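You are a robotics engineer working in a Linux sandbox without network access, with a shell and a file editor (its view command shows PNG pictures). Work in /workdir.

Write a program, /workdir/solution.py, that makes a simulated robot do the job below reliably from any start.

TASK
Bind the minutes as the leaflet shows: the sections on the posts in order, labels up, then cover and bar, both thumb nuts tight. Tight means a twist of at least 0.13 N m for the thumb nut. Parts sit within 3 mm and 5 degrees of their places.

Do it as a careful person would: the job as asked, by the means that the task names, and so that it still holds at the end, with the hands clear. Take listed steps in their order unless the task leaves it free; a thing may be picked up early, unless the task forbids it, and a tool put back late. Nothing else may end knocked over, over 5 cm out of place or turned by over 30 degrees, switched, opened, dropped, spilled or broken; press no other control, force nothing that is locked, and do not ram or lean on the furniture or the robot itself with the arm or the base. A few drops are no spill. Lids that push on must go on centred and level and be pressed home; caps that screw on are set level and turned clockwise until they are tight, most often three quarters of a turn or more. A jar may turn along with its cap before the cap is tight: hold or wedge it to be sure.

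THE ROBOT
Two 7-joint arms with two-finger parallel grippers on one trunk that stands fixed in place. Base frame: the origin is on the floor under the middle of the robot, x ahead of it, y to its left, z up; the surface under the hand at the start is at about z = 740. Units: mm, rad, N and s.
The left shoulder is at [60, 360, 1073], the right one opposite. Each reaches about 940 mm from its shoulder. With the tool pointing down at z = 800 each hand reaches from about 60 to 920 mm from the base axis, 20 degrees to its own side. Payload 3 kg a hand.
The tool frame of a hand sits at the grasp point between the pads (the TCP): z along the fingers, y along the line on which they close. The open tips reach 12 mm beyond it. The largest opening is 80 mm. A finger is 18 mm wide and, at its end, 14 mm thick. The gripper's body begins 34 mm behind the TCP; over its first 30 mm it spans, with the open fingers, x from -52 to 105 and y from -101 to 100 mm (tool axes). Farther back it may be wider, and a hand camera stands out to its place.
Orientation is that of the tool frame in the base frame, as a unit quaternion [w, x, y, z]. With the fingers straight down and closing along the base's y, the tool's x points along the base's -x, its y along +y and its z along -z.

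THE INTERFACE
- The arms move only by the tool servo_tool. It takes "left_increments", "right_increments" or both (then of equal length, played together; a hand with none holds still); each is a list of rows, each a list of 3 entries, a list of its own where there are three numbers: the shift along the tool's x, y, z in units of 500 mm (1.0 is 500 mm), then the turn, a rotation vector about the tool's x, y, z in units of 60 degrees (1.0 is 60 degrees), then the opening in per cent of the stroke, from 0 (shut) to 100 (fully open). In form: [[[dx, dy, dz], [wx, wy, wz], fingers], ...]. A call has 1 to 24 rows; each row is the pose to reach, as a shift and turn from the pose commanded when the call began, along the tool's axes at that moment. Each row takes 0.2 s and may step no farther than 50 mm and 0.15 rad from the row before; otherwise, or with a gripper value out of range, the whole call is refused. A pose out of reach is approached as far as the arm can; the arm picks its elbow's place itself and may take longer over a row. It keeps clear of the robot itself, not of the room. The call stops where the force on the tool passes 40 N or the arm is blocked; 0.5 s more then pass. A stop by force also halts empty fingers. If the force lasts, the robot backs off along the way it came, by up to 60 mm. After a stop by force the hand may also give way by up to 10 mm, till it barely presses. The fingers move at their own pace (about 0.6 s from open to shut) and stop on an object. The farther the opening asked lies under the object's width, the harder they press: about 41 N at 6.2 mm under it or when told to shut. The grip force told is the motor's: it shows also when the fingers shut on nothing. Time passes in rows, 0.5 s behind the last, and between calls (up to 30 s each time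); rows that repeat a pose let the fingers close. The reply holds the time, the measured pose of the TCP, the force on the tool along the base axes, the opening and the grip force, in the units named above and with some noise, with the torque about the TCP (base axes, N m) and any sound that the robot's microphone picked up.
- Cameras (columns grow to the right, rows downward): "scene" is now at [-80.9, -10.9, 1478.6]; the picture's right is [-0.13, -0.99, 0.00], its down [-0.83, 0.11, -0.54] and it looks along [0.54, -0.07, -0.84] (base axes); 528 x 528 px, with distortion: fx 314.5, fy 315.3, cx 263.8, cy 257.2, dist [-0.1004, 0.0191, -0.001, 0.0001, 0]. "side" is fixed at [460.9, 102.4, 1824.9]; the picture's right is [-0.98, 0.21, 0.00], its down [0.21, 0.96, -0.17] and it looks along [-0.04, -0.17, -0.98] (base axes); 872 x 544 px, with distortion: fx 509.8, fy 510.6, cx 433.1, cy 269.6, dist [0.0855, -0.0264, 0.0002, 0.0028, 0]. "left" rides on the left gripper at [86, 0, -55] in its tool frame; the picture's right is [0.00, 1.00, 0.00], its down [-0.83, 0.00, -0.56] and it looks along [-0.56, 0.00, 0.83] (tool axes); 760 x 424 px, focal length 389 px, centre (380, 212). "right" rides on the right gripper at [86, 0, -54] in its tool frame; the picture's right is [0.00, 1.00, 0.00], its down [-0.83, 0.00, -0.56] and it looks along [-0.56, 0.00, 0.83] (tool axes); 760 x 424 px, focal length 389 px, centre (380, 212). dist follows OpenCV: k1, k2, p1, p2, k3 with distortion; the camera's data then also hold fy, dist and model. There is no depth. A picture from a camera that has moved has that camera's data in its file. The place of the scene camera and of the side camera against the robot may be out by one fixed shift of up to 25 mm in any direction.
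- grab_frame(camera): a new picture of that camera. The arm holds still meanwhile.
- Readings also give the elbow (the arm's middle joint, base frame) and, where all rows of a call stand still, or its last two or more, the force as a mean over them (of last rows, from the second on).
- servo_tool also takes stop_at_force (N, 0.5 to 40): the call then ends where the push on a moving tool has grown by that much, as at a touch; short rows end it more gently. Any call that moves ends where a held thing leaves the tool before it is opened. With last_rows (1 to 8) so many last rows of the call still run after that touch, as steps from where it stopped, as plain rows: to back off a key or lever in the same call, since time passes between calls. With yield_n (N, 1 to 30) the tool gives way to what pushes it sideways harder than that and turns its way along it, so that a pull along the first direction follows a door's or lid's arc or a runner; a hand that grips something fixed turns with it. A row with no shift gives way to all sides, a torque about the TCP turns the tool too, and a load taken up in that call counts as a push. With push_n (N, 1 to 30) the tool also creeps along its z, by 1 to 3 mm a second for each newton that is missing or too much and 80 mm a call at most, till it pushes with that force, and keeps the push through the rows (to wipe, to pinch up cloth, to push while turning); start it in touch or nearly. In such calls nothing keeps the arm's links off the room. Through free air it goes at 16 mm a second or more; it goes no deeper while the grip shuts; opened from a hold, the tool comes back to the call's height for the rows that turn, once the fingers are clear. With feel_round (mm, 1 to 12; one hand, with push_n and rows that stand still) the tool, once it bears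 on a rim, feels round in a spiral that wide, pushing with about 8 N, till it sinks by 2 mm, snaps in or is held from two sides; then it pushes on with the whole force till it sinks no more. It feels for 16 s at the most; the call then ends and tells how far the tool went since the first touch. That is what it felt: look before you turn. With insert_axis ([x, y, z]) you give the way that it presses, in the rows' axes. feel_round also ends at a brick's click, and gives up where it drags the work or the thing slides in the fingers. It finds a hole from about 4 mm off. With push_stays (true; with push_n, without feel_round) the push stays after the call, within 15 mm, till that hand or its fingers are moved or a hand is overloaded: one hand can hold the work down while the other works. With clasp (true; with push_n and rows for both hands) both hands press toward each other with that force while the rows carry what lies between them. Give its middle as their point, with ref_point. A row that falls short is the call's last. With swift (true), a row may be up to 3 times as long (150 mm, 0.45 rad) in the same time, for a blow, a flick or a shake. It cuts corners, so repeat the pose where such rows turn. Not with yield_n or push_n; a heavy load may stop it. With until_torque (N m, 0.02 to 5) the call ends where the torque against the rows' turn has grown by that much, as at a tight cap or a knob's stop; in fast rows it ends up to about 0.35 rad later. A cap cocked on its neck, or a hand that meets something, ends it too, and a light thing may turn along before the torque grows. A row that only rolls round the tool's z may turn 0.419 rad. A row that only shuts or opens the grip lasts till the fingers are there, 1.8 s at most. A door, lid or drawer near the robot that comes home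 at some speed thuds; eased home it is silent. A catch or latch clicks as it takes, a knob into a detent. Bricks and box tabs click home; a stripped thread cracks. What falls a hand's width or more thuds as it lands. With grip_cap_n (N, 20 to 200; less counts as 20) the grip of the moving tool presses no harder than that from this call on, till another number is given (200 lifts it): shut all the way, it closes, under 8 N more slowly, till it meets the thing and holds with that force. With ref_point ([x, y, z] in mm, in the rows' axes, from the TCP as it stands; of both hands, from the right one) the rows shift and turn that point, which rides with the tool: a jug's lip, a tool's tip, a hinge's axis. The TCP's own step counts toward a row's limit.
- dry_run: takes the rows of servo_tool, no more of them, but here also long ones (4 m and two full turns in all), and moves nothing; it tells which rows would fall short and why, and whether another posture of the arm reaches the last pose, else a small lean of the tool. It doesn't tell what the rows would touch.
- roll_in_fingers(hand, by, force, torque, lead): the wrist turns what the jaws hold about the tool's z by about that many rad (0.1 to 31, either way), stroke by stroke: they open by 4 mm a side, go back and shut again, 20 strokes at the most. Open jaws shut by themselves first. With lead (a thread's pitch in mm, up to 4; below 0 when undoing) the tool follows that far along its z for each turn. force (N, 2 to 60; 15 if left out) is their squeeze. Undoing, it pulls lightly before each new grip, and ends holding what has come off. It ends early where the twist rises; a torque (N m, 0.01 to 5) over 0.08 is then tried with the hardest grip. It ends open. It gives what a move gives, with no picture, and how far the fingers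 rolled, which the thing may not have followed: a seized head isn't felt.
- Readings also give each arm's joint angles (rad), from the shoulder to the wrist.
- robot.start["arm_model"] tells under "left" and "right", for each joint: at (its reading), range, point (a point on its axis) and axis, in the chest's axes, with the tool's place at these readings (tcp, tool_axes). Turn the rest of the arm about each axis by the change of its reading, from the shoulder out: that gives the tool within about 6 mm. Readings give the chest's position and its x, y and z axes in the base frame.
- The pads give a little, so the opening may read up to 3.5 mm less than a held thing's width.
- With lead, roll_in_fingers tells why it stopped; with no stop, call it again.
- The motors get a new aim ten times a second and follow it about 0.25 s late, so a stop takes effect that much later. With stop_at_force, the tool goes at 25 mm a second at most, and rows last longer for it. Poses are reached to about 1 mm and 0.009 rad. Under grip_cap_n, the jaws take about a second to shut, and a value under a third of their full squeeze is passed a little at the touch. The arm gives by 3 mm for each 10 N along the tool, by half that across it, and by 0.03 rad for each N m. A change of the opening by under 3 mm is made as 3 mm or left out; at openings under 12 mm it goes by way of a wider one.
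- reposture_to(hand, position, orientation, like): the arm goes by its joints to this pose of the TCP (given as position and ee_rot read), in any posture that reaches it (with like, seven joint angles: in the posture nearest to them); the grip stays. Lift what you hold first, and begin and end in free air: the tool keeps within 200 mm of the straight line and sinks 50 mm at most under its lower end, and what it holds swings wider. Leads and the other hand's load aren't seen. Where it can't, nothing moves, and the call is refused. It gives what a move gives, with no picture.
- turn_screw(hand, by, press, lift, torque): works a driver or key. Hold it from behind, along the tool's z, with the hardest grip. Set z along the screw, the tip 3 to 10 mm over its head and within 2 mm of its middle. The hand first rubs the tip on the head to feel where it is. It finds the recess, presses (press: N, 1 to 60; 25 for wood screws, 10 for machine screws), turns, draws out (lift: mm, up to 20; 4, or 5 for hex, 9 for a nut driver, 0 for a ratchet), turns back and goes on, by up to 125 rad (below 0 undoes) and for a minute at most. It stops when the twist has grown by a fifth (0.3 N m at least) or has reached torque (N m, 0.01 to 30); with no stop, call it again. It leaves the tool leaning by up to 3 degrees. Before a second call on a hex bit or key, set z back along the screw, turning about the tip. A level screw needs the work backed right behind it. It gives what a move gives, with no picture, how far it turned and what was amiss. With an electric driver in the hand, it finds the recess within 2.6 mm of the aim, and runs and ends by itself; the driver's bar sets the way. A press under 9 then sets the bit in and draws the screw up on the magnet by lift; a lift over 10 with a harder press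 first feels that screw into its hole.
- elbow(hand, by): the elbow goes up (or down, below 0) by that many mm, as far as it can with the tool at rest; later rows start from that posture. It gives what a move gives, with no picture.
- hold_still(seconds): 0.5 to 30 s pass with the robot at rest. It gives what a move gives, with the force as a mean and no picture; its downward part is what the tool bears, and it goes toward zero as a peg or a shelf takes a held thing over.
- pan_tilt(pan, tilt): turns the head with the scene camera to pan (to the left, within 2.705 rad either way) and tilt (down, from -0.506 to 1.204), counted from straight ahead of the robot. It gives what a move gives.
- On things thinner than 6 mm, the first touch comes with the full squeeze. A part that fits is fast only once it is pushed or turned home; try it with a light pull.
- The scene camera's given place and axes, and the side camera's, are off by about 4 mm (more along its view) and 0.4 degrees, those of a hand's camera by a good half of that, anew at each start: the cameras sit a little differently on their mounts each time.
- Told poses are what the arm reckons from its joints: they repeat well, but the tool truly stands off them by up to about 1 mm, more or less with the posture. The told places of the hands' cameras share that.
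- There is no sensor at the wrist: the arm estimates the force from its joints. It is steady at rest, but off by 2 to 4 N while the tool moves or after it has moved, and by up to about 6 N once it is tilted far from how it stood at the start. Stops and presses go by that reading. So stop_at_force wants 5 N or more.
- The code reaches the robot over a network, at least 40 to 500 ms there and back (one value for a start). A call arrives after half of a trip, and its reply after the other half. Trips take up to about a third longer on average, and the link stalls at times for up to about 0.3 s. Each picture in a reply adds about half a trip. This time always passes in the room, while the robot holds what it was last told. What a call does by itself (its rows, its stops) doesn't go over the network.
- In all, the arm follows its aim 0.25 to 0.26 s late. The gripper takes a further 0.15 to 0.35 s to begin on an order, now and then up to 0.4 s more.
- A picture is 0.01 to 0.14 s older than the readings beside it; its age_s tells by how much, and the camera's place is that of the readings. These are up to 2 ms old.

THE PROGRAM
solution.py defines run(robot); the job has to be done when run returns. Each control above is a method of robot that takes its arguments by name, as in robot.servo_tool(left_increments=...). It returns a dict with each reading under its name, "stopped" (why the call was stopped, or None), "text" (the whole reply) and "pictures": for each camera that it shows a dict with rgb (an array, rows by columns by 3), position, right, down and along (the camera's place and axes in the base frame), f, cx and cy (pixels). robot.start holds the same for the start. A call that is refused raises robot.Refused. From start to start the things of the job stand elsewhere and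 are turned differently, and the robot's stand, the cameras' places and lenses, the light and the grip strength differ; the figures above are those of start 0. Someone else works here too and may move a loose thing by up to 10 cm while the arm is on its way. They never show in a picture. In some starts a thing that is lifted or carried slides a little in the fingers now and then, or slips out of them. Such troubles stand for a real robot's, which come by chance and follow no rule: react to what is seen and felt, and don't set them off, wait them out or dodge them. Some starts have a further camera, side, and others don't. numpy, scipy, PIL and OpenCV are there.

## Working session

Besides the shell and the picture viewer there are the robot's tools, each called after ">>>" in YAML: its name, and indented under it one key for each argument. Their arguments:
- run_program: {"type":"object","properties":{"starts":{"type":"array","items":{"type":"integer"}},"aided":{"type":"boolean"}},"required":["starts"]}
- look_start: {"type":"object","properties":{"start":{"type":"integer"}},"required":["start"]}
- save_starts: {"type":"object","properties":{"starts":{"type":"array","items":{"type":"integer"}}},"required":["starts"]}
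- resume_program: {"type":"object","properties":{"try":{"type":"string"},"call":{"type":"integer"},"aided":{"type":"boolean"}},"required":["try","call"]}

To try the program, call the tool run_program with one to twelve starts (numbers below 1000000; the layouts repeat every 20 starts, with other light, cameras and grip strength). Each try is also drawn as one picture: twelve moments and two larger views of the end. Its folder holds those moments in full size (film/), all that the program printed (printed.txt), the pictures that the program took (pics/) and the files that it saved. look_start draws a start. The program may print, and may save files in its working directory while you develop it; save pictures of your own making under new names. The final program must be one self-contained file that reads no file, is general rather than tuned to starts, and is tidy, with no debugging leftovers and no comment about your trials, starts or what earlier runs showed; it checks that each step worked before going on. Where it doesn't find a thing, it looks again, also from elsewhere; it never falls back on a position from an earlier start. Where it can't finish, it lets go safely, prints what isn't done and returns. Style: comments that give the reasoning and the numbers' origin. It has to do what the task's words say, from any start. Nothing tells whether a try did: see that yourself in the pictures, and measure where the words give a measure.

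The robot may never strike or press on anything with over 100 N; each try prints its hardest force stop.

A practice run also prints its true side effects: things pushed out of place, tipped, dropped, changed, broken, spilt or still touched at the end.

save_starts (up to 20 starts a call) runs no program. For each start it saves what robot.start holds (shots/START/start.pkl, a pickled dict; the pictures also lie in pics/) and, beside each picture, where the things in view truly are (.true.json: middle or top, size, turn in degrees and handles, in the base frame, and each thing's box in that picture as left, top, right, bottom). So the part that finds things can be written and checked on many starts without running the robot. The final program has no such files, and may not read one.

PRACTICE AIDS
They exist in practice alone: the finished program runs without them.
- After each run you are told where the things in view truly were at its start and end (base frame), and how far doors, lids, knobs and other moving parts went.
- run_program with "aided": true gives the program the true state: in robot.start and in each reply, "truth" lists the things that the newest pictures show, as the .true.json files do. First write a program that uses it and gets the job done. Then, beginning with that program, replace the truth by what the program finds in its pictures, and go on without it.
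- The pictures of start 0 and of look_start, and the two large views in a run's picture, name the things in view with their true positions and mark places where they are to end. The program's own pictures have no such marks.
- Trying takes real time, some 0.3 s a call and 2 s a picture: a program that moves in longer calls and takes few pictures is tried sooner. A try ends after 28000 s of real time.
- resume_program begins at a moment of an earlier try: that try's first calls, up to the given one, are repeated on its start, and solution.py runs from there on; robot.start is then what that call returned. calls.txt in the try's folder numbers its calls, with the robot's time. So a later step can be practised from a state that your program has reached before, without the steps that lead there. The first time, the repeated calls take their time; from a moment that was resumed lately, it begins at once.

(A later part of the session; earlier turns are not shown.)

```bash
cd /workdir; ls; ls src tools runs; cat src/a_core.py; cat tools/e5.py
```

```text
pics
runs
shots
solution.py
src
start0
tmp
tools
runs:
002_start0
003_start0
004_start0
005_start0
006_start0
007_start0
008_start0
009_start0
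010_start0
011_start0
012_start0

src:
a_core.py

tools:
crop.py
e1.py
e2.py
e3.py
e4.py
e5.py
eh.py
lib0.py
mont.py
summ.py
import cv2
import numpy as np
from scipy import ndimage
from scipy.optimize import least_squares, linear_sum_assignment
from scipy.spatial.transform import Rotation

X, Y, Z = np.eye(3)
DOWN = np.diag([-1.0, 1.0, -1.0])   # fingers down, closing along y, camera toward the robot


class Trouble(Exception):
    """A step failed in a way that the program cannot mend."""


# ---------------------------------------------------------------- geometry

def rot(axis, degrees):
    return Rotation.from_rotvec(np.radians(degrees) * np.asarray(axis, float)).as_matrix()


def unit(v):
    return np.asarray(v, float) / np.linalg.norm(v)


def angle_between(R0, R1):
    return float(np.linalg.norm(Rotation.from_matrix(R0.T @ R1).as_rotvec()))


class Frame:
    """A level frame: an origin and a turn about the vertical, in degrees."""

    def __init__(self, origin, yaw=0.0):
        self.origin, self.yaw = np.array(origin, float), float(yaw)
        self.R = rot(Z, yaw)

    def at(self, x, y=0.0, z=0.0):
        return self.origin + self.R @ np.array([x, y, z], float)

    def points(self, local):
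        return self.origin + np.asarray(local, float) @ self.R.T

    def local(self, p):
        return (np.asarray(p, float) - self.origin) @ self.R


# ---------------------------------------------------------------- pictures

class View:
    """One picture with its camera. `mount` corrects the told place (3 mm, 3 rad, camera axes)."""

    def __init__(self, picture, mount=np.zeros(6)):
        self.picture = picture
        self.rgb = np.asarray(picture["rgb"], np.float32)
        self.f = np.array([picture["f"], picture.get("fy", picture["f"])], float)
        self.c = np.array([picture["cx"], picture["cy"]], float) - 0.5   # pixel centres
        self.told_axes = np.array([picture[k] for k in ("right", "down", "along")], float).T
        self.told_position = np.array(picture["position"], float)
        self.set_mount(mount)

    def set_mount(self, mount):
        self.position = self.told_position + self.told_axes @ mount[:3]
        self.axes = self.told_axes @ Rotation.from_rotvec(mount[3:]).as_matrix()

    def project(self, points):
        q = (np.asarray(points, float) - self.position) @ self.axes
        return q[..., :2] / np.maximum(q[..., 2:], 1e-3) * self.f + self.c

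    def ray(self, pixels):
        q = (np.asarray(pixels, float) - self.c) / self.f
        return np.concatenate([q, np.ones(q.shape[:-1] + (1,))], -1) @ self.axes.T

    def on_plane(self, pixels, point, normal=Z):
        d = self.ray(pixels)
        return self.position + d * ((point - self.position) @ normal / (d @ normal))[..., None]

    def sample(self, points, image=None):
        """Colours at 3D points (an array of rows by columns); NaN outside the picture."""
        uv = self.project(points).astype(np.float32)
        return cv2.remap(self.rgb if image is None else image, uv[..., 0], uv[..., 1],
                         cv2.INTER_LINEAR, borderValue=(np.nan,) * 4)


# ---------------------------------------------------------------- arms

CAMERA_AT = np.array([86.0, 0.0, -55.0])                    # in the tool frame
CAMERA_AXES = rot(Y, -34.2) @ rot(Z, 90)                    # right, down, along in the tool frame


def camera_pose(eye, target, right):
    """The tool pose that puts the hand camera at `eye`, looking at `target`."""
    along = unit(np.asarray(target, float) - eye)
    right = unit(right - along * (right @ along))
    R = np.array([right, np.cross(along, right), along]).T @ CAMERA_AXES.T
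    return eye - R @ CAMERA_AT, R


class Arm:
    """One arm. Rows count from the commanded pose, so that pose is tracked beside the measured one."""

    def __init__(self, robot, side):
        self.robot, self.side = robot, side
        self.mount = np.zeros(6)
        self.read(robot.start)
        self.sync()
        self.asked = float(np.clip(self.opening, 0, 80))

    def read(self, reply):
        w, x, y, z = reply[self.side + "_ee_rot"]
        self.R_now = Rotation.from_quat([x, y, z, w]).as_matrix()
        self.p_now = np.array(reply[self.side + "_position"], float)
        self.force = np.array(reply[self.side + "_force"], float)
        self.opening = float(reply[self.side + "_opening"])
        self.reply = reply
        return reply

    def sync(self):
        self.p, self.R = self.p_now.copy(), self.R_now.copy()

    def rows(self, poses):
        return [[(self.R.T @ (p - self.p) / 500).tolist(),
                 (Rotation.from_matrix(self.R.T @ R).as_rotvec() / (np.pi / 3)).tolist(),
                 self.asked / 0.8] for p, R in poses]

    def play(self, poses, **options):
        """Runs poses as rows; returns why it stopped, or None."""
        for i in range(0, len(poses), 24):
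            part = poses[i:i + 24]
            self.read(self.robot.servo_tool(**{self.side + "_increments": self.rows(part)}, **options))
            self.p, self.R = np.array(part[-1][0], float), part[-1][1]
            if self.reply["stopped"]:
                self.sync()
                return self.reply["stopped"]
        return None

    def steps(self, way, step, turn):
        poses, (p0, R0) = [], (self.p, self.R)
        for p, R in way:
            w = Rotation.from_matrix(R0.T @ R).as_rotvec()
            n = max(1, int(np.ceil(max(np.linalg.norm(p - p0) / step, np.linalg.norm(w) / turn))))
            poses += [(p0 + (p - p0) * k / n, R0 @ Rotation.from_rotvec(w * k / n).as_matrix())
                      for k in range(1, n + 1)]
            p0, R0 = p, R
        return poses

    def follow(self, way, step=40.0, turn=0.13, settle=0, **options):
        """Straight lines through (position, orientation) pairs; `settle` repeats the last row."""
        poses = self.steps(way, step, turn)
        return self.play(poses + poses[-1:] * settle, **options)

    def go(self, p, R=None, **options):
        return self.follow([(np.array(p, float), self.R if R is None else R)], **options)

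    def fingers(self, opening, **options):
        self.asked = float(opening)
        return self.play([(self.p, self.R)] * 2, **options)

    def look(self):
        reply = self.robot.grab_frame(camera=self.side)
        return View(reply["pictures"][self.side], self.mount)
import json
def run(robot):
    L=Arm(robot,'left');R=Arm(robot,'right')
    th={t['name']:t for t in robot.start['truth']}
    B=Frame([*th['binding board']['centre'][:2],749])
    tags=[]
    def snap(a,tag):
        v=a.look(); print(tag,np.round(a.p_now-a.p,1),a.reply['stopped'],a.reply[a.side+'_joint angles'])
        d=dict(v.picture); d['truth']=robot.start['truth']+a.reply['truth']; d['p']=a.p_now; d['R']=a.R_now
        import pickle; pickle.dump(d,open(tag+'.pkl','wb'))
    R.go([400,-430,1120],DOWN)
    L.follow([(np.array([L.p[0],L.p[1],1100]),DOWN),camera_pose(np.array([380,80,1230.]),[482,80,749],Y)]); snap(L,'survey')
    L.go(*camera_pose(B.at(-30,30,400),B.at(330,30,160),Y)); snap(L,'leaflet')
    P=B.at(35,81,50)
    L.follow([(P+[15,0,150],DOWN),(P+[15,0,45],DOWN)],settle=3); snap(L,'cal0')
    L.go(P+[0,-15,45],rot(Z,-90)@DOWN,settle=3); snap(L,'cal1')
    L.go(P+[-15,0,45],rot(Z,-170)@DOWN,settle=3); snap(L,'cal2')
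    L.go(*camera_pose(P+[0,118,130],P+[0,-12,0],X),settle=3); snap(L,'cal3')
    L.go(B.at(35,210,70),DOWN); snap(L,'bar')
    nuts=[t for t in robot.start['truth'] if t['name']=='thumb nut']
    for k,n in enumerate(nuts[:2]):
        p=np.array(n['centre'])+[0,0,70]
        L.go(L.p*[1,1,0]+[0,0,900]);L.go(p+[0,0,70],DOWN); L.go(p,DOWN); snap(L,'nut%d'%k)
    L.go(L.p*[1,1,0]+[0,0,950]); L.go(B.at(0,300,250))
    R.go(*camera_pose(B.at(-20,-257,400),B.at(30,-257,150),Y)); snap(R,'rack')
    R.go(*camera_pose(B.at(-10,-140,310),B.at(30,-140,150),Y)); snap(R,'slot0')
    R.go(*camera_pose(B.at(-10,-257,310),B.at(30,-257,150),Y)); snap(R,'slot3')
    R.go(*camera_pose(B.at(-10,-374,310),B.at(30,-374,150),Y)); snap(R,'slot6')
```

>>> run_program:
  starts: [0,1,2]
  aided: true

```text
start 0: the program ran to its end; ended at 38 s after 33 calls; force stops 0; side effects: none; picture: runs/013_start0/film.png
truly, at the start (base frame, mm): orange section middle [408.0, -268.0, 829.0], turned 41.0 degrees; purple section middle [408.0, -385.0, 829.0], turned 40.0 degrees; blue section middle [408.0, -190.0, 829.0], turned 40.0 degrees; green section middle [408.0, -307.0, 829.0], turned 39.0 degrees; yellow section middle [408.0, -229.0, 829.0], turned 38.0 degrees; red section middle [408.0, -346.0, 829.0], turned 38.0 degrees; binder cover middle [408.0, -424.0, 825.0], turned -52.0 degrees; clamp bar middle [418.0, 160.0, 763.0], turned -90.0 degrees; thumb nut middle [484.0, 328.0, 756.0], turned 1.0 degrees; thumb nut middle [319.0, 235.0, 756.0], turned 61.0 degrees; binder back middle [423.0, -30.0, 774.0], turned -90.0 degrees; binder leaflet middle [715.0, -41.0, 873.0], turned -79.0 degrees; binding board middle [388.0, -50.0, 764.0], turned -90.0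 degrees; white lead middle [494.0, -640.0, 743.0]; white plug middle [585.0, -604.0, 747.0], turned -90.0 degrees; white plug middle [585.0, -676.0, 747.0], turned -90.0 degrees
truly, at the end (base frame, mm): orange section middle [408.0, -268.0, 829.0], turned 41.0 degrees; purple section middle [408.0, -385.0, 829.0], turned 40.0 degrees; blue section middle [408.0, -190.0, 829.0], turned 40.0 degrees; green section middle [408.0, -307.0, 829.0], turned 39.0 degrees; yellow section middle [408.0, -229.0, 829.0], turned 38.0 degrees; red section middle [408.0, -346.0, 829.0], turned 38.0 degrees; binder cover middle [408.0, -424.0, 825.0], turned -52.0 degrees; clamp bar middle [418.0, 160.0, 763.0], turned -90.0 degrees; thumb nut middle [484.0, 328.0, 756.0], turned 1.0 degrees; thumb nut middle [319.0, 235.0, 756.0], turned 61.0 degrees; white lead middle [494.0, -640.0, 743.0]; white plug middle [585.0, -604.0, 747.0], turned -90.0 degrees; white plug middle [585.0, -676.0, 747.0], turned -90.0 degrees; binder back middle [423.0, -30.0, 774.0], turned -90.0 degrees; loudspeaker middle [713.0, -600.0, 816.0], turned -90.0 degrees; binding board middle [388.0, -50.0, 764.0], turned -90.0 degrees
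survey [-0.2 -0.9  0.7] None [0.45, -0.07, 0.098, 1.918, 0.202, 1.623, 0.518]
leaflet [ 0.  -0.1 -0.5] None [0.501, -0.168, 0.314, 2.183, -0.297, 0.873, 0.981]
cal0 [0.  0.2 0.2] None [0.492, 0.279, 0.209, 2.393, -0.126, 0.48, 0.808]
cal1 [0.6 0.3 0.1] None [0.246, 0.309, 0.478, 2.389, -0.295, 0.497, -0.607]
cal2 [-0.2  0.4 -0.3] None [-0.037, 0.319, 0.737, 2.449, -0.456, 0.501, -1.887]
cal3 [ 0.  -0.4 -0.1] None [-0.101, 0.103, 0.777, 2.56, 0.201, 0.394, -1.086]
bar [0.  0.6 0.1] None [0.18, 0.185, 0.286, 2.669, -0.176, 0.302, 0.634]
nut0 [ 0.1 -0.4  0. ] None [-0.037, 0.175, 0.103, 2.639, -0.059, 0.333, 0.119]
nut1 [-0.1  0.2  0.3] None [-0.41, -0.161, 1.061, 3.03, 0.627, 0.241, 0.031]
rack [-0.9  0.2 -0.3] None [-0.077, -0.288, 0.185, 2.349, 0.086, 1.477, 0.066]
slot0 [-0.9  0.4  0.2] None [0.038, -0.082, 0.332, 2.374, 0.159, 1.185, 0.281]
slot3 [ 0.1 -0.1 -0.1] None [-0.077, -0.162, 0.194, 2.464, 0.077, 1.189, 0.072]
slot6 [-0.1 -0.5 -0.2] None [-0.199, -0.155, 0.052, 2.459, -0.045, 1.187, -0.12]

start 1: the program ran to its end; ended at 43 s after 33 calls; force stops 0; side effects: none; picture: runs/013_start1/film.png
truly, at the start (base frame, mm): orange section middle [558.0, -168.0, 829.0], turned 39.0 degrees; purple section middle [558.0, -285.0, 829.0], turned 38.0 degrees; blue section middle [558.0, -90.0, 829.0], turned 37.0 degrees; green section middle [558.0, -207.0, 829.0], turned 37.0 degrees; yellow section middle [558.0, -129.0, 829.0], turned 36.0 degrees; red section middle [558.0, -246.0, 829.0], turned 35.0 degrees; binder cover middle [558.0, -324.0, 825.0], turned -52.0 degrees; clamp bar middle [568.0, 260.0, 763.0], turned -90.0 degrees; thumb nut middle [691.0, 250.0, 756.0], turned 149.0 degrees; thumb nut middle [435.0,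 351.0, 756.0], turned 84.0 degrees; binder back middle [573.0, 70.0, 774.0], turned -90.0 degrees; binding board middle [538.0, 50.0, 764.0], turned -90.0 degrees; binder leaflet middle [821.0, -41.0, 873.0], turned -93.0 degrees; white lead middle [644.0, -540.0, 743.0]; white plug middle [735.0, -504.0, 747.0], turned -90.0 degrees; white plug middle [735.0, -576.0, 747.0], turned -90.0 degrees
truly, at the end (base frame, mm): orange section middle [558.0, -168.0, 829.0], turned 39.0 degrees; purple section middle [558.0, -285.0, 829.0], turned 38.0 degrees; blue section middle [558.0, -90.0, 829.0], turned 37.0 degrees; green section middle [558.0, -207.0, 829.0], turned 37.0 degrees; yellow section middle [558.0, -129.0, 829.0], turned 36.0 degrees; red section middle [558.0, -246.0, 829.0], turned 35.0 degrees; binder cover middle [558.0, -324.0, 825.0], turned -52.0 degrees; clamp bar middle [568.0, 260.0, 763.0], turned -90.0 degrees; thumb nut middle [691.0, 250.0, 756.0], turned 149.0 degrees; thumb nut middle [435.0, 351.0, 756.0], turned 84.0 degrees; white lead middle [644.0, -540.0, 743.0]; white plug middle [735.0, -504.0, 747.0], turned -90.0 degrees; white plug middle [735.0, -576.0, 747.0], turned -90.0 degrees; binder back middle [573.0, 70.0, 774.0], turned -90.0 degrees; loudspeaker middle [863.0, -500.0, 816.0], turned -90.0 degrees; binder leaflet middle [821.0, -41.0, 873.0], turned -93.0 degrees
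survey [0.2 0.3 0.7] None [0.403, -0.072, 0.141, 1.92, 0.202, 1.625, 0.524]
leaflet [-1.3 -0.1  0.5] None [0.363, 0.0, 0.145, 2.019, -0.253, 0.801, 0.66]
cal0 [-0.3  0.8  0.5] None [0.302, 0.431, 0.103, 2.128, -0.079, 0.588, 0.463]
cal1 [-0.2  0.7  0.4] None [0.045, 0.449, 0.389, 2.145, -0.302, 0.602, -0.92]
cal2 [-0.4  0.7  0. ] None [-0.239, 0.469, 0.648, 2.21, -0.504, 0.606, -2.183]
cal3 [-0.4  0.5 -0.3] None [-0.243, 0.318, 0.588, 2.262, 0.009, 0.555, -1.26]
bar [-1.   0.7  0.4] None [0.106, 0.379, 0.077, 2.313, -0.073, 0.456, 0.25]
nut0 [-0.7 -0.1  0.6] None [0.106, 0.616, 0.07, 1.855, -0.07, 0.675, 0.222]
nut1 [-0.8  0.6  0.4] None [-0.007, 0.075, 0.026, 2.798, -0.024, 0.274, 0.044]
rack [-0.  -0.7  0.7] None [0.131, 0.215, 0.131, 1.759, 0.072, 1.552, 0.25]
slot0 [0.1 0.  1.2] None [0.258, 0.422, 0.195, 1.7, 0.073, 1.34, 0.422]
slot3 [0.3 0.3 1.3] None [0.134, 0.304, 0.127, 1.866, 0.056, 1.311, 0.237]
slot6 [0.2 0.1 0.1] None [0.017, 0.251, 0.045, 1.939, 0.014, 1.299, 0.056]

start 2: the program ran to its end; ended at 40 s after 33 calls; force stops 0; side effects: none; picture: runs/013_start2/film.png
truly, at the start (base frame, mm): orange section middle [558.0, -268.0, 829.0], turned 49.0 degrees; purple section middle [558.0, -385.0, 829.0], turned 48.0 degrees; blue section middle [558.0, -190.0, 829.0], turned 47.0 degrees; green section middle [558.0, -307.0, 829.0], turned 46.0 degrees; yellow section middle [558.0, -229.0, 829.0], turned 45.0 degrees; red section middle [558.0, -346.0, 829.0], turned 44.0 degrees; binder cover middle [558.0, -424.0, 825.0], turned -59.0 degrees; clamp bar middle [568.0, 160.0, 763.0], turned -90.0 degrees; thumb nut middle [470.0, 301.0, 756.0], turned -37.0 degrees; thumb nut middle [466.0, 233.0, 756.0], turned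 -8.0 degrees; binder back middle [573.0, -30.0, 774.0], turned -90.0 degrees; binding board middle [538.0, -50.0, 764.0], turned -90.0 degrees; white lead middle [644.0, -640.0, 743.0]; white plug middle [735.0, -604.0, 747.0], turned -90.0 degrees
truly, at the end (base frame, mm): orange section middle [558.0, -268.0, 829.0], turned 49.0 degrees; purple section middle [558.0, -385.0, 829.0], turned 48.0 degrees; blue section middle [558.0, -190.0, 829.0], turned 47.0 degrees; green section middle [558.0, -307.0, 829.0], turned 46.0 degrees; yellow section middle [558.0, -229.0, 829.0], turned 45.0 degrees; red section middle [558.0, -346.0, 829.0], turned 44.0 degrees; binder cover middle [558.0, -424.0, 825.0], turned -59.0 degrees; clamp bar middle [568.0, 160.0, 763.0], turned -90.0 degrees; thumb nut middle [470.0, 301.0, 756.0], turned -37.0 degrees; thumb nut middle [466.0, 233.0, 756.0], turned -8.0 degrees; white lead middle [644.0, -640.0, 743.0]; white plug middle [735.0, -604.0, 747.0], turned -90.0 degrees; white plug middle [735.0, -676.0, 747.0], turned -90.0 degrees; binder back middle [573.0, -30.0, 774.0], turned -90.0 degrees; loudspeaker middle [863.0, -600.0, 816.0], turned -90.0 degrees; binding board middle [538.0, -50.0, 764.0], turned -90.0 degrees
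survey [ 0.2 -0.8  0.1] None [0.478, -0.066, 0.068, 1.915, 0.201, 1.628, 0.524]
leaflet [-0.2 -0.1  0.9] None [0.546, 0.175, 0.113, 1.784, -0.321, 0.904, 0.824]
cal0 [-0.5 -0.2  0.3] None [0.445, 0.539, 0.115, 1.941, -0.098, 0.667, 0.62]
cal1 [0.5 0.3 0.2] None [0.197, 0.571, 0.408, 1.948, -0.344, 0.691, -0.754]
cal2 [ 0.6 -0.7  0.2] None [-0.063, 0.604, 0.661, 2.011, -0.565, 0.716, -2.009]
cal3 [-0.1  0.2  0.1] None [-0.056, 0.428, 0.572, 2.114, -0.11, 0.581, -1.016]
bar [-0.3 -0.2  0.5] None [0.279, 0.435, 0.087, 2.215, -0.077, 0.492, 0.428]
nut0 [ 0.1 -0.5  0.8] None [0.124, 0.15, 0.017, 2.677, -0.007, 0.312, 0.147]
nut1 [ 0.2 -0.3  0.8] None [0.197, 0.173, 0.096, 2.641, -0.051, 0.328, 0.339]
rack [0.4 0.4 0. ] None [0.01, 0.168, 0.086, 1.824, 0.021, 1.55, 0.096]
slot0 [-0.7  0.6 -0.7] None [0.133, 0.326, 0.164, 1.841, 0.047, 1.323, 0.278]
slot3 [-0.8 -0.4 -0.5] None [0.01, 0.257, 0.082, 1.936, 0.016, 1.302, 0.086]
slot6 [0.5 1.  0.2] None [-0.101, 0.262, -0.005, 1.925, -0.037, 1.306, -0.091]
```

>>> run_program:
  starts: [3,4,5,6,7,8]
  aided: true

```text
start 3: the program ran to its end; ended at 49 s after 33 calls; force stops 0; side effects: none; picture: runs/014_start3/film.png
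truly, at the start (base frame, mm): orange section middle [408.0, -218.0, 829.0], turned 44.0 degrees; purple section middle [408.0, -335.0, 829.0], turned 43.0 degrees; blue section middle [408.0, -140.0, 829.0], turned 43.0 degrees; green section middle [408.0, -257.0, 829.0], turned 42.0 degrees; yellow section middle [408.0, -179.0, 829.0], turned 41.0 degrees; red section middle [408.0, -296.0, 829.0], turned 40.0 degrees; binder cover middle [408.0, -374.0, 825.0], turned -57.0 degrees; clamp bar middle [418.0, 210.0, 763.0], turned -90.0 degrees; thumb nut middle [295.0, 331.0, 756.0], turned 95.0 degrees; thumb nut middle [404.0, 149.0, 756.0], turned -96.0 degrees; binder leaflet middle [673.0, 7.0, 873.0], turned -93.0 degrees; loudspeaker middle [713.0, -550.0, 816.0], turned -90.0 degrees; white plug middle [585.0, -554.0, 747.0], turned -90.0 degrees; binder back middle [423.0, 20.0, 774.0], turned -90.0 degrees; binding board middle [388.0, 0.0, 764.0], turned -90.0 degrees; white lead middle [494.0, -590.0, 743.0]
truly, at the end (base frame, mm): orange section middle [408.0, -218.0, 829.0], turned 44.0 degrees; purple section middle [408.0, -335.0, 829.0], turned 43.0 degrees; blue section middle [408.0, -140.0, 829.0], turned 43.0 degrees; green section middle [408.0, -257.0, 829.0], turned 42.0 degrees; yellow section middle [408.0, -179.0, 829.0], turned 41.0 degrees; red section middle [408.0, -296.0, 829.0], turned 40.0 degrees; binder cover middle [408.0, -374.0, 825.0], turned -57.0 degrees; clamp bar middle [418.0, 210.0, 763.0], turned -90.0 degrees; thumb nut middle [295.0, 331.0, 756.0], turned 95.0 degrees; thumb nut middle [404.0, 149.0, 756.0], turned -96.0 degrees; white plug middle [585.0, -554.0, 747.0], turned -90.0 degrees; white lead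 middle [494.0, -590.0, 743.0]; binder back middle [423.0, 20.0, 774.0], turned -90.0 degrees; white plug middle [585.0, -626.0, 747.0], turned -90.0 degrees; loudspeaker middle [713.0, -550.0, 816.0], turned -90.0 degrees; binding board middle [388.0, 0.0, 764.0], turned -90.0 degrees
survey [-0.1  0.3  0.5] None [0.449, -0.072, 0.098, 1.92, 0.199, 1.625, 0.522]
leaflet [-0.4 -0.1  0.5] None [0.452, -0.283, 0.286, 2.304, -0.239, 0.836, 0.873]
cal0 [-0.5  0.2  0.1] None [0.454, 0.209, 0.171, 2.505, -0.087, 0.429, 0.702]
cal1 [0.2 0.  0.1] None [0.234, 0.223, 0.415, 2.506, -0.215, 0.438, -0.737]
cal2 [-0.1  0.3  0.2] None [-0.026, 0.206, 0.653, 2.571, -0.304, 0.426, -2.068]
cal3 [0.1 0.6 0. ] None [-0.07, 0.005, 0.679, 2.642, 0.379, 0.414, -1.3]
bar [ 0.1 -0.1  0.3] None [0.042, 0.143, 0.312, 2.738, -0.161, 0.269, 0.51]
nut0 [ 20.4 -19.4   1.1] None [-0.846, -1.325, 1.695, 3.012, 1.662, 1.312, -0.712]
nut1 [ 21.3 -19.7   0.3] None [-1.004, -1.422, 1.7, 2.489, 1.583, 1.375, -0.342]
rack [-0.3  0.2 -0.2] None [0.031, -0.258, 0.188, 2.321, 0.119, 1.471, 0.168]
slot0 [-0.7  0.   0.4] None [0.14, -0.023, 0.326, 2.309, 0.175, 1.182, 0.37]
slot3 [ 0.1  1.  -0. ] None [0.03, -0.136, 0.199, 2.436, 0.112, 1.187, 0.162]
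slot6 [ 0.9  0.  -0. ] None [-0.093, -0.166, 0.059, 2.47, 0.002, 1.189, -0.038]

start 4: the program ran to its end; ended at 46 s after 33 calls; force stops 0; side effects: none; picture: runs/014_start4/film.png
truly, at the start (base frame, mm): orange section middle [508.0, -268.0, 829.0], turned 35.0 degrees; purple section middle [508.0, -385.0, 829.0], turned 35.0 degrees; blue section middle [508.0, -190.0, 829.0], turned 34.0 degrees; green section middle [508.0, -307.0, 829.0], turned 34.0 degrees; yellow section middle [508.0, -229.0, 829.0], turned 33.0 degrees; red section middle [508.0, -346.0, 829.0], turned 32.0 degrees; binder cover middle [508.0, -424.0, 825.0], turned -51.0 degrees; clamp bar middle [518.0, 160.0, 763.0], turned -90.0 degrees; thumb nut middle [635.0, 107.0, 756.0], turned 123.0 degrees; thumb nut middle [435.0, 78.0, 756.0], turned 126.0 degrees; binder back middle [523.0, -30.0, 774.0], turned -90.0 degrees; binding board middle [488.0, -50.0, 764.0], turned -90.0 degrees; white lead middle [594.0, -640.0, 743.0]; white plug middle [685.0, -604.0, 747.0], turned -90.0 degrees; white plug middle [685.0, -676.0, 747.0], turned -90.0 degrees; loudspeaker middle [813.0, -600.0, 816.0], turned -90.0 degrees
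truly, at the end (base frame, mm): orange section middle [508.0, -268.0, 829.0], turned 35.0 degrees; purple section middle [508.0, -385.0, 829.0], turned 35.0 degrees; blue section middle [508.0, -190.0, 829.0], turned 34.0 degrees; green section middle [508.0, -307.0, 829.0], turned 34.0 degrees; yellow section middle [508.0, -229.0, 829.0], turned 33.0 degrees; red section middle [508.0, -346.0, 829.0], turned 32.0 degrees; binder cover middle [508.0, -424.0, 825.0], turned -51.0 degrees; clamp bar middle [518.0, 160.0, 763.0], turned -90.0 degrees; thumb nut middle [635.0, 107.0, 756.0], turned 123.0 degrees; thumb nut middle [435.0, 78.0, 756.0], turned 126.0 degrees; white lead middle [594.0, -640.0, 743.0]; white plug middle [685.0, -604.0, 747.0], turned -90.0 degrees; white plug middle [685.0, -676.0, 747.0], turned -90.0 degrees; binder back middle [523.0, -30.0, 774.0], turned -90.0 degrees; loudspeaker middle [813.0, -600.0, 816.0], turned -90.0 degrees; binding board middle [488.0, -50.0, 764.0], turned -90.0 degrees
survey [ 0.3  0.2 -0.3] None [0.504, -0.07, 0.042, 1.922, 0.202, 1.621, 0.517]
leaflet [-0.8 -0.3 -0. ] None [0.565, 0.052, 0.14, 1.943, -0.33, 0.874, 0.881]
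cal0 [ 0.2 -0.3  0. ] None [0.483, 0.445, 0.119, 2.105, -0.084, 0.599, 0.658]
cal1 [-0.3 -0.3  0.2] None [0.225, 0.471, 0.407, 2.115, -0.314, 0.611, -0.719]
cal2 [-0.1 -0.1  0.1] None [-0.049, 0.499, 0.667, 2.173, -0.525, 0.637, -1.977]
cal3 [ 0.  -0.2 -0.2] None [-0.054, 0.319, 0.604, 2.276, -0.031, 0.51, -1.03]
bar [0.4 0.1 0.1] None [0.29, 0.346, 0.106, 2.374, -0.082, 0.426, 0.468]
nut0 [0.1 0.2 0.4] None [0.312, 0.59, 0.105, 1.908, -0.094, 0.649, 0.475]
nut1 [-0.3  0.6  0.3] None [0.438, 0.26, 0.187, 2.498, -0.12, 0.391, 0.73]
rack [-0.   0.5 -0.7] None [-0.065, 0.016, 0.162, 2.021, 0.035, 1.503, 0.091]
slot0 [-0.5 -0.1 -0. ] None [0.058, 0.19, 0.257, 2.039, 0.065, 1.257, 0.291]
slot3 [-0.6 -0.2 -0.3] None [-0.059, 0.12, 0.157, 2.126, 0.023, 1.248, 0.091]
slot6 [ 0.1 -0.3 -0.1] None [-0.169, 0.124, 0.051, 2.119, -0.044, 1.251, -0.096]

start 5: the program ran to its end; ended at 59 s after 33 calls; force stops 0; side effects: none; picture: runs/014_start5/film.png
truly, at the start (base frame, mm): orange section middle [558.0, -168.0, 829.0], turned 41.0 degrees; purple section middle [558.0, -285.0, 829.0], turned 40.0 degrees; blue section middle [558.0, -90.0, 829.0], turned 39.0 degrees; green section middle [558.0, -207.0, 829.0], turned 39.0 degrees; yellow section middle [558.0, -129.0, 829.0], turned 38.0 degrees; red section middle [558.0, -246.0, 829.0], turned 37.0 degrees; binder cover middle [558.0, -324.0, 825.0], turned -57.0 degrees; clamp bar middle [568.0, 260.0, 763.0], turned -90.0 degrees; thumb nut middle [589.0, 191.0, 756.0], turned -16.0 degrees; thumb nut middle [439.0, 163.0, 756.0], turned -99.0 degrees; binder back middle [573.0, 70.0, 774.0], turned -90.0 degrees; binding board middle [538.0, 50.0, 764.0], turned -90.0 degrees;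 binder leaflet middle [858.0, -2.0, 873.0], turned -83.0 degrees; white lead middle [644.0, -540.0, 743.0]; white plug middle [735.0, -504.0, 747.0], turned -90.0 degrees
truly, at the end (base frame, mm): orange section middle [558.0, -168.0, 829.0], turned 41.0 degrees; purple section middle [558.0, -285.0, 829.0], turned 40.0 degrees; blue section middle [558.0, -90.0, 829.0], turned 39.0 degrees; green section middle [558.0, -207.0, 829.0], turned 39.0 degrees; yellow section middle [558.0, -129.0, 829.0], turned 38.0 degrees; red section middle [558.0, -246.0, 829.0], turned 37.0 degrees; binder cover middle [558.0, -324.0, 825.0], turned -57.0 degrees; clamp bar middle [568.0, 260.0, 763.0], turned -90.0 degrees; thumb nut middle [589.0, 191.0, 756.0], turned -16.0 degrees; thumb nut middle [439.0, 163.0, 756.0], turned -99.0 degrees; white lead middle [644.0, -540.0, 743.0]; white plug middle [735.0, -504.0, 747.0], turned -90.0 degrees; white plug middle [735.0, -576.0, 747.0], turned -90.0 degrees; binder back middle [573.0, 70.0, 774.0], turned -90.0 degrees; loudspeaker middle [863.0, -500.0, 816.0], turned -90.0 degrees; binding board middle [538.0, 50.0, 764.0], turned -90.0 degrees
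survey [-0.4  0.2  0.6] None [0.286, -0.073, 0.255, 1.92, 0.209, 1.627, 0.511]
leaflet [-0.1  1.5 -0.1] None [0.25, -0.002, 0.255, 2.023, -0.258, 0.794, 0.656]
cal0 [0.6 0.  0.8] None [0.218, 0.438, 0.187, 2.124, -0.138, 0.592, 0.501]
cal1 [ 0.2 -0.7  0.6] None [-0.031, 0.464, 0.466, 2.142, -0.367, 0.609, -0.871]
cal2 [0. 0. 0.] None [-0.314, 0.503, 0.723, 2.201, -0.572, 0.63, -2.145]
cal3 [0.1 0.2 0.5] None [-0.33, 0.335, 0.672, 2.264, -0.047, 0.55, -1.225]
bar [ 0.1 -0.2  0.4] None [0.044, 0.384, 0.136, 2.309, -0.117, 0.459, 0.278]
nut0 [0.2 0.2 0.1] None [0.105, 0.436, 0.194, 2.194, -0.161, 0.527, 0.422]
nut1 [-1.1  0.1 -0.2] None [0.171, 0.185, 0.279, 2.634, -0.15, 0.339, 0.586]
rack [-0.  -1.2  1.2] None [0.138, 0.218, 0.122, 1.756, 0.077, 1.559, 0.246]
slot0 [-0.1 -1.5  0.6] None [0.265, 0.428, 0.185, 1.689, 0.073, 1.356, 0.424]
slot3 [ 0.2 -0.2 -0.4] None [0.143, 0.309, 0.119, 1.862, 0.056, 1.316, 0.241]
slot6 [-0.5  0.3 -0. ] None [0.026, 0.253, 0.037, 1.937, 0.016, 1.304, 0.058]

start 6: the program ran to its end; ended at 46 s after 33 calls; force stops 0; side effects: none; picture: runs/014_start6/film.png
truly, at the start (base frame, mm): orange section middle [458.0, -318.0, 829.0], turned 31.0 degrees; purple section middle [458.0, -435.0, 829.0], turned 31.0 degrees; blue section middle [458.0, -240.0, 829.0], turned 30.0 degrees; green section middle [458.0, -357.0, 829.0], turned 30.0 degrees; yellow section middle [458.0, -279.0, 829.0], turned 29.0 degrees; red section middle [458.0, -396.0, 829.0], turned 29.0 degrees; binder cover middle [458.0, -474.0, 825.0], turned -45.0 degrees; clamp bar middle [468.0, 110.0, 763.0], turned -90.0 degrees; thumb nut middle [573.0, 180.0, 756.0], turned -161.0 degrees; thumb nut middle [557.0, 43.0, 756.0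], turned -68.0 degrees; binder leaflet middle [741.0, 5.0, 873.0], turned -92.0 degrees; binder back middle [473.0, -80.0, 774.0], turned -90.0 degrees; binding board middle [438.0, -100.0, 764.0], turned -90.0 degrees
truly, at the end (base frame, mm): orange section middle [458.0, -318.0, 829.0], turned 31.0 degrees; purple section middle [458.0, -435.0, 829.0], turned 31.0 degrees; blue section middle [458.0, -240.0, 829.0], turned 30.0 degrees; green section middle [458.0, -357.0, 829.0], turned 30.0 degrees; yellow section middle [458.0, -279.0, 829.0], turned 29.0 degrees; red section middle [458.0, -396.0, 829.0], turned 29.0 degrees; binder cover middle [458.0, -474.0, 825.0], turned -45.0 degrees; clamp bar middle [468.0, 110.0, 763.0], turned -90.0 degrees; thumb nut middle [573.0, 180.0, 756.0], turned -161.0 degrees; thumb nut middle [557.0, 43.0, 756.0], turned -68.0 degrees; white plug middle [635.0, -654.0, 747.0], turned -90.0 degrees; white lead middle [544.0, -690.0, 743.0]; white plug middle [635.0, -726.0, 747.0], turned -90.0 degrees; binder back middle [473.0, -80.0, 774.0], turned -90.0 degrees; loudspeaker middle [763.0, -650.0, 816.0], turned -90.0 degrees; binder leaflet middle [741.0, 5.0, 873.0], turned -92.0 degrees
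survey [-0.4  0.5  0.1] None [0.438, -0.07, 0.106, 1.92, 0.204, 1.627, 0.522]
leaflet [-0.9 -0.4  0.5] None [0.559, 0.054, 0.274, 1.932, -0.37, 0.929, 1.019]
cal0 [-0.6 -0.2 -0.1] None [0.501, 0.433, 0.22, 2.142, -0.164, 0.579, 0.834]
cal1 [-0.3  0.3  0.3] None [0.25, 0.48, 0.503, 2.131, -0.391, 0.62, -0.545]
cal2 [-0.6 -0.1  0.6] None [-0.019, 0.518, 0.759, 2.196, -0.606, 0.641, -1.791]
cal3 [ 0.1 -0.4 -0.1] None [-0.031, 0.311, 0.703, 2.325, -0.113, 0.466, -0.836]
bar [-0.6 -0.   0. ] None [0.33, 0.309, 0.192, 2.449, -0.159, 0.394, 0.667]
nut0 [ 0.1 -0.3 -0.1] None [0.201, 0.408, 0.129, 2.238, -0.113, 0.501, 0.421]
nut1 [-0.3 -0.1  0.5] None [0.386, 0.508, 0.18, 2.065, -0.164, 0.583, 0.682]
rack [ 0.1  0.1 -0.3] None [-0.033, -0.14, 0.038, 2.201, 0.005, 1.482, 0.003]
slot0 [-0.4  0.2 -0. ] None [0.08, 0.012, 0.161, 2.265, 0.086, 1.208, 0.195]
slot3 [0.7 1.2 0.5] None [-0.033, -0.026, 0.042, 2.307, 0.005, 1.21, 0.003]
slot6 [0.3 0.  0.1] None [-0.15, 0.01, -0.079, 2.265, -0.08, 1.21, -0.188]

start 7: the program ran to its end; ended at 37 s after 33 calls; force stops 0; side effects: none; picture: runs/014_start7/film.png
truly, at the start (base frame, mm): orange section middle [608.0, -268.0, 829.0], turned 37.0 degrees; purple section middle [608.0, -385.0, 829.0], turned 36.0 degrees; blue section middle [608.0, -190.0, 829.0], turned 36.0 degrees; green section middle [608.0, -307.0, 829.0], turned 35.0 degrees; yellow section middle [608.0, -229.0, 829.0], turned 34.0 degrees; red section middle [608.0, -346.0, 829.0], turned 34.0 degrees; binder cover middle [608.0, -424.0, 825.0], turned -49.0 degrees; clamp bar middle [618.0, 160.0, 763.0], turned -90.0 degrees; thumb nut middle [689.0, 273.0, 756.0], turned 87.0 degrees; thumb nut middle [606.0, 212.0, 756.0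], turned 91.0 degrees; binder back middle [623.0, -30.0, 774.0], turned -90.0 degrees; binding board middle [588.0, -50.0, 764.0], turned -90.0 degrees
truly, at the end (base frame, mm): orange section middle [608.0, -268.0, 829.0], turned 37.0 degrees; purple section middle [608.0, -385.0, 829.0], turned 36.0 degrees; blue section middle [608.0, -190.0, 829.0], turned 36.0 degrees; green section middle [608.0, -307.0, 829.0], turned 35.0 degrees; yellow section middle [608.0, -229.0, 829.0], turned 34.0 degrees; red section middle [608.0, -346.0, 829.0], turned 34.0 degrees; binder cover middle [608.0, -424.0, 825.0], turned -49.0 degrees; clamp bar middle [618.0, 160.0, 763.0], turned -90.0 degrees; thumb nut middle [689.0, 273.0, 756.0], turned 87.0 degrees; thumb nut middle [606.0, 212.0, 756.0], turned 91.0 degrees; white lead middle [694.0, -640.0, 743.0]; white plug middle [785.0, -604.0, 747.0], turned -90.0 degrees; white plug middle [785.0, -676.0, 747.0], turned -90.0 degrees; binder back middle [623.0, -30.0, 774.0], turned -90.0 degrees; loudspeaker middle [913.0, -600.0, 816.0], turned -90.0 degrees; binding board middle [588.0, -50.0, 764.0], turned -90.0 degrees
survey [-0.2 -0.1 -0.5] None [0.405, -0.072, 0.138, 1.922, 0.208, 1.623, 0.513]
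leaflet [-0.7  0.4 -0.4] None [0.489, 0.298, 0.138, 1.623, -0.33, 0.925, 0.775]
cal0 [-0.4 -0.1  0.3] None [0.382, 0.648, 0.15, 1.751, -0.129, 0.754, 0.593]
cal1 [-0.3 -0.2 -0.3] None [0.159, 0.684, 0.433, 1.766, -0.393, 0.777, -0.782]
cal2 [ 0.   0.2 -0.6] None [-0.08, 0.721, 0.679, 1.836, -0.613, 0.806, -2.046]
cal3 [-0.1  0.2 -0.5] None [-0.072, 0.55, 0.572, 1.932, -0.187, 0.663, -1.009]
bar [-0.3 -0.3 -0.5] None [0.243, 0.536, 0.098, 2.037, -0.089, 0.571, 0.403]
nut0 [ 0.3 -0.1  0.4] None [0.084, 0.604, 0.056, 1.881, -0.049, 0.654, 0.168]
nut1 [-0.4  0.3  0.1] None [0.176, 0.45, 0.084, 2.162, -0.068, 0.529, 0.311]
rack [0.2 0.1 0.2] None [-0.002, 0.325, 0.098, 1.604, 0.007, 1.611, 0.094]
slot0 [-0.3  0.   0.2] None [0.126, 0.469, 0.157, 1.621, 0.023, 1.398, 0.274]
slot3 [ 0.3  0.5 -0.2] None [0.003, 0.405, 0.091, 1.714, -0.002, 1.374, 0.094]
slot6 [ 0.4 -0.1 -0.5] None [-0.113, 0.407, 0.016, 1.709, -0.038, 1.375, -0.082]

start 8: the program ran to its end; ended at 46 s after 33 calls; force stops 0; side effects: none; picture: runs/014_start8/film.png
truly, at the start (base frame, mm): orange section middle [608.0, -218.0, 829.0], turned 39.0 degrees; purple section middle [608.0, -335.0, 829.0], turned 38.0 degrees; blue section middle [608.0, -140.0, 829.0], turned 37.0 degrees; green section middle [608.0, -257.0, 829.0], turned 37.0 degrees; yellow section middle [608.0, -179.0, 829.0], turned 36.0 degrees; red section middle [608.0, -296.0, 829.0], turned 35.0 degrees; binder cover middle [608.0, -374.0, 825.0], turned -49.0 degrees; clamp bar middle [618.0, 210.0, 763.0], turned -90.0 degrees; thumb nut middle [561.0, 369.0, 756.0], turned -42.0 degrees; thumb nut middle [708.0, 307.0, 756.0], turned -145.0 degrees; binder back middle [623.0, 20.0, 774.0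], turned -90.0 degrees; binder leaflet middle [910.0, 56.0, 873.0], turned -97.0 degrees; binding board middle [588.0, 0.0, 764.0], turned -90.0 degrees
truly, at the end (base frame, mm): orange section middle [608.0, -218.0, 829.0], turned 39.0 degrees; purple section middle [608.0, -335.0, 829.0], turned 38.0 degrees; blue section middle [608.0, -140.0, 829.0], turned 37.0 degrees; green section middle [608.0, -257.0, 829.0], turned 37.0 degrees; yellow section middle [608.0, -179.0, 829.0], turned 36.0 degrees; red section middle [608.0, -296.0, 829.0], turned 35.0 degrees; binder cover middle [608.0, -374.0, 825.0], turned -49.0 degrees; clamp bar middle [618.0, 210.0, 763.0], turned -90.0 degrees; thumb nut middle [561.0, 369.0, 756.0], turned -42.0 degrees; thumb nut middle [708.0, 307.0, 756.0], turned -145.0 degrees; white lead middle [694.0, -590.0, 743.0]; white plug middle [785.0, -554.0, 747.0], turned -90.0 degrees; white plug middle [785.0, -626.0, 747.0], turned -90.0 degrees; binder back middle [623.0, 20.0, 774.0], turned -90.0 degrees; loudspeaker middle [913.0, -550.0, 816.0], turned -90.0 degrees; binding board middle [588.0, 0.0, 764.0], turned -90.0 degrees
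survey [-0.8 -0.4 -0.6] None [0.297, -0.073, 0.246, 1.923, 0.209, 1.621, 0.511]
leaflet [-0.3 -0.7  0.5] None [0.332, 0.218, 0.23, 1.738, -0.319, 0.885, 0.712]
cal0 [-0.1  0.1  0. ] None [0.264, 0.593, 0.199, 1.855, -0.169, 0.707, 0.56]
cal1 [-0.2 -0.1 -0.1] None [0.031, 0.634, 0.48, 1.869, -0.424, 0.742, -0.82]
cal2 [-0.2  0.1 -0.1] None [-0.232, 0.689, 0.745, 1.934, -0.665, 0.782, -2.075]
cal3 [-0.1  0.3  0. ] None [-0.232, 0.517, 0.653, 2.016, -0.213, 0.646, -1.059]
bar [-0.1  0.   0.1] None [0.106, 0.506, 0.15, 2.091, -0.143, 0.553, 0.361]
nut0 [-0.5  0.   0.1] None [-0.099, 0.319, 0.075, 2.391, -0.066, 0.433, 0.031]
nut1 [0.  0.6 0.9] None [-0.033, 0.641, 0.122, 1.817, -0.12, 0.691, 0.159]
rack [ 0.2 -0.6  0.5] None [0.099, 0.346, 0.068, 1.573, 0.042, 1.621, 0.162]
slot0 [-0.3 -0.5  0.8] None [0.227, 0.511, 0.126, 1.552, 0.052, 1.412, 0.332]
slot3 [ 0.3  1.2 -0.3] None [0.105, 0.421, 0.065, 1.691, 0.03, 1.375, 0.161]
slot6 [ 0.3  0.1 -0.2] None [-0.016, 0.394, -0.007, 1.728, -0.005, 1.367, -0.017]
```

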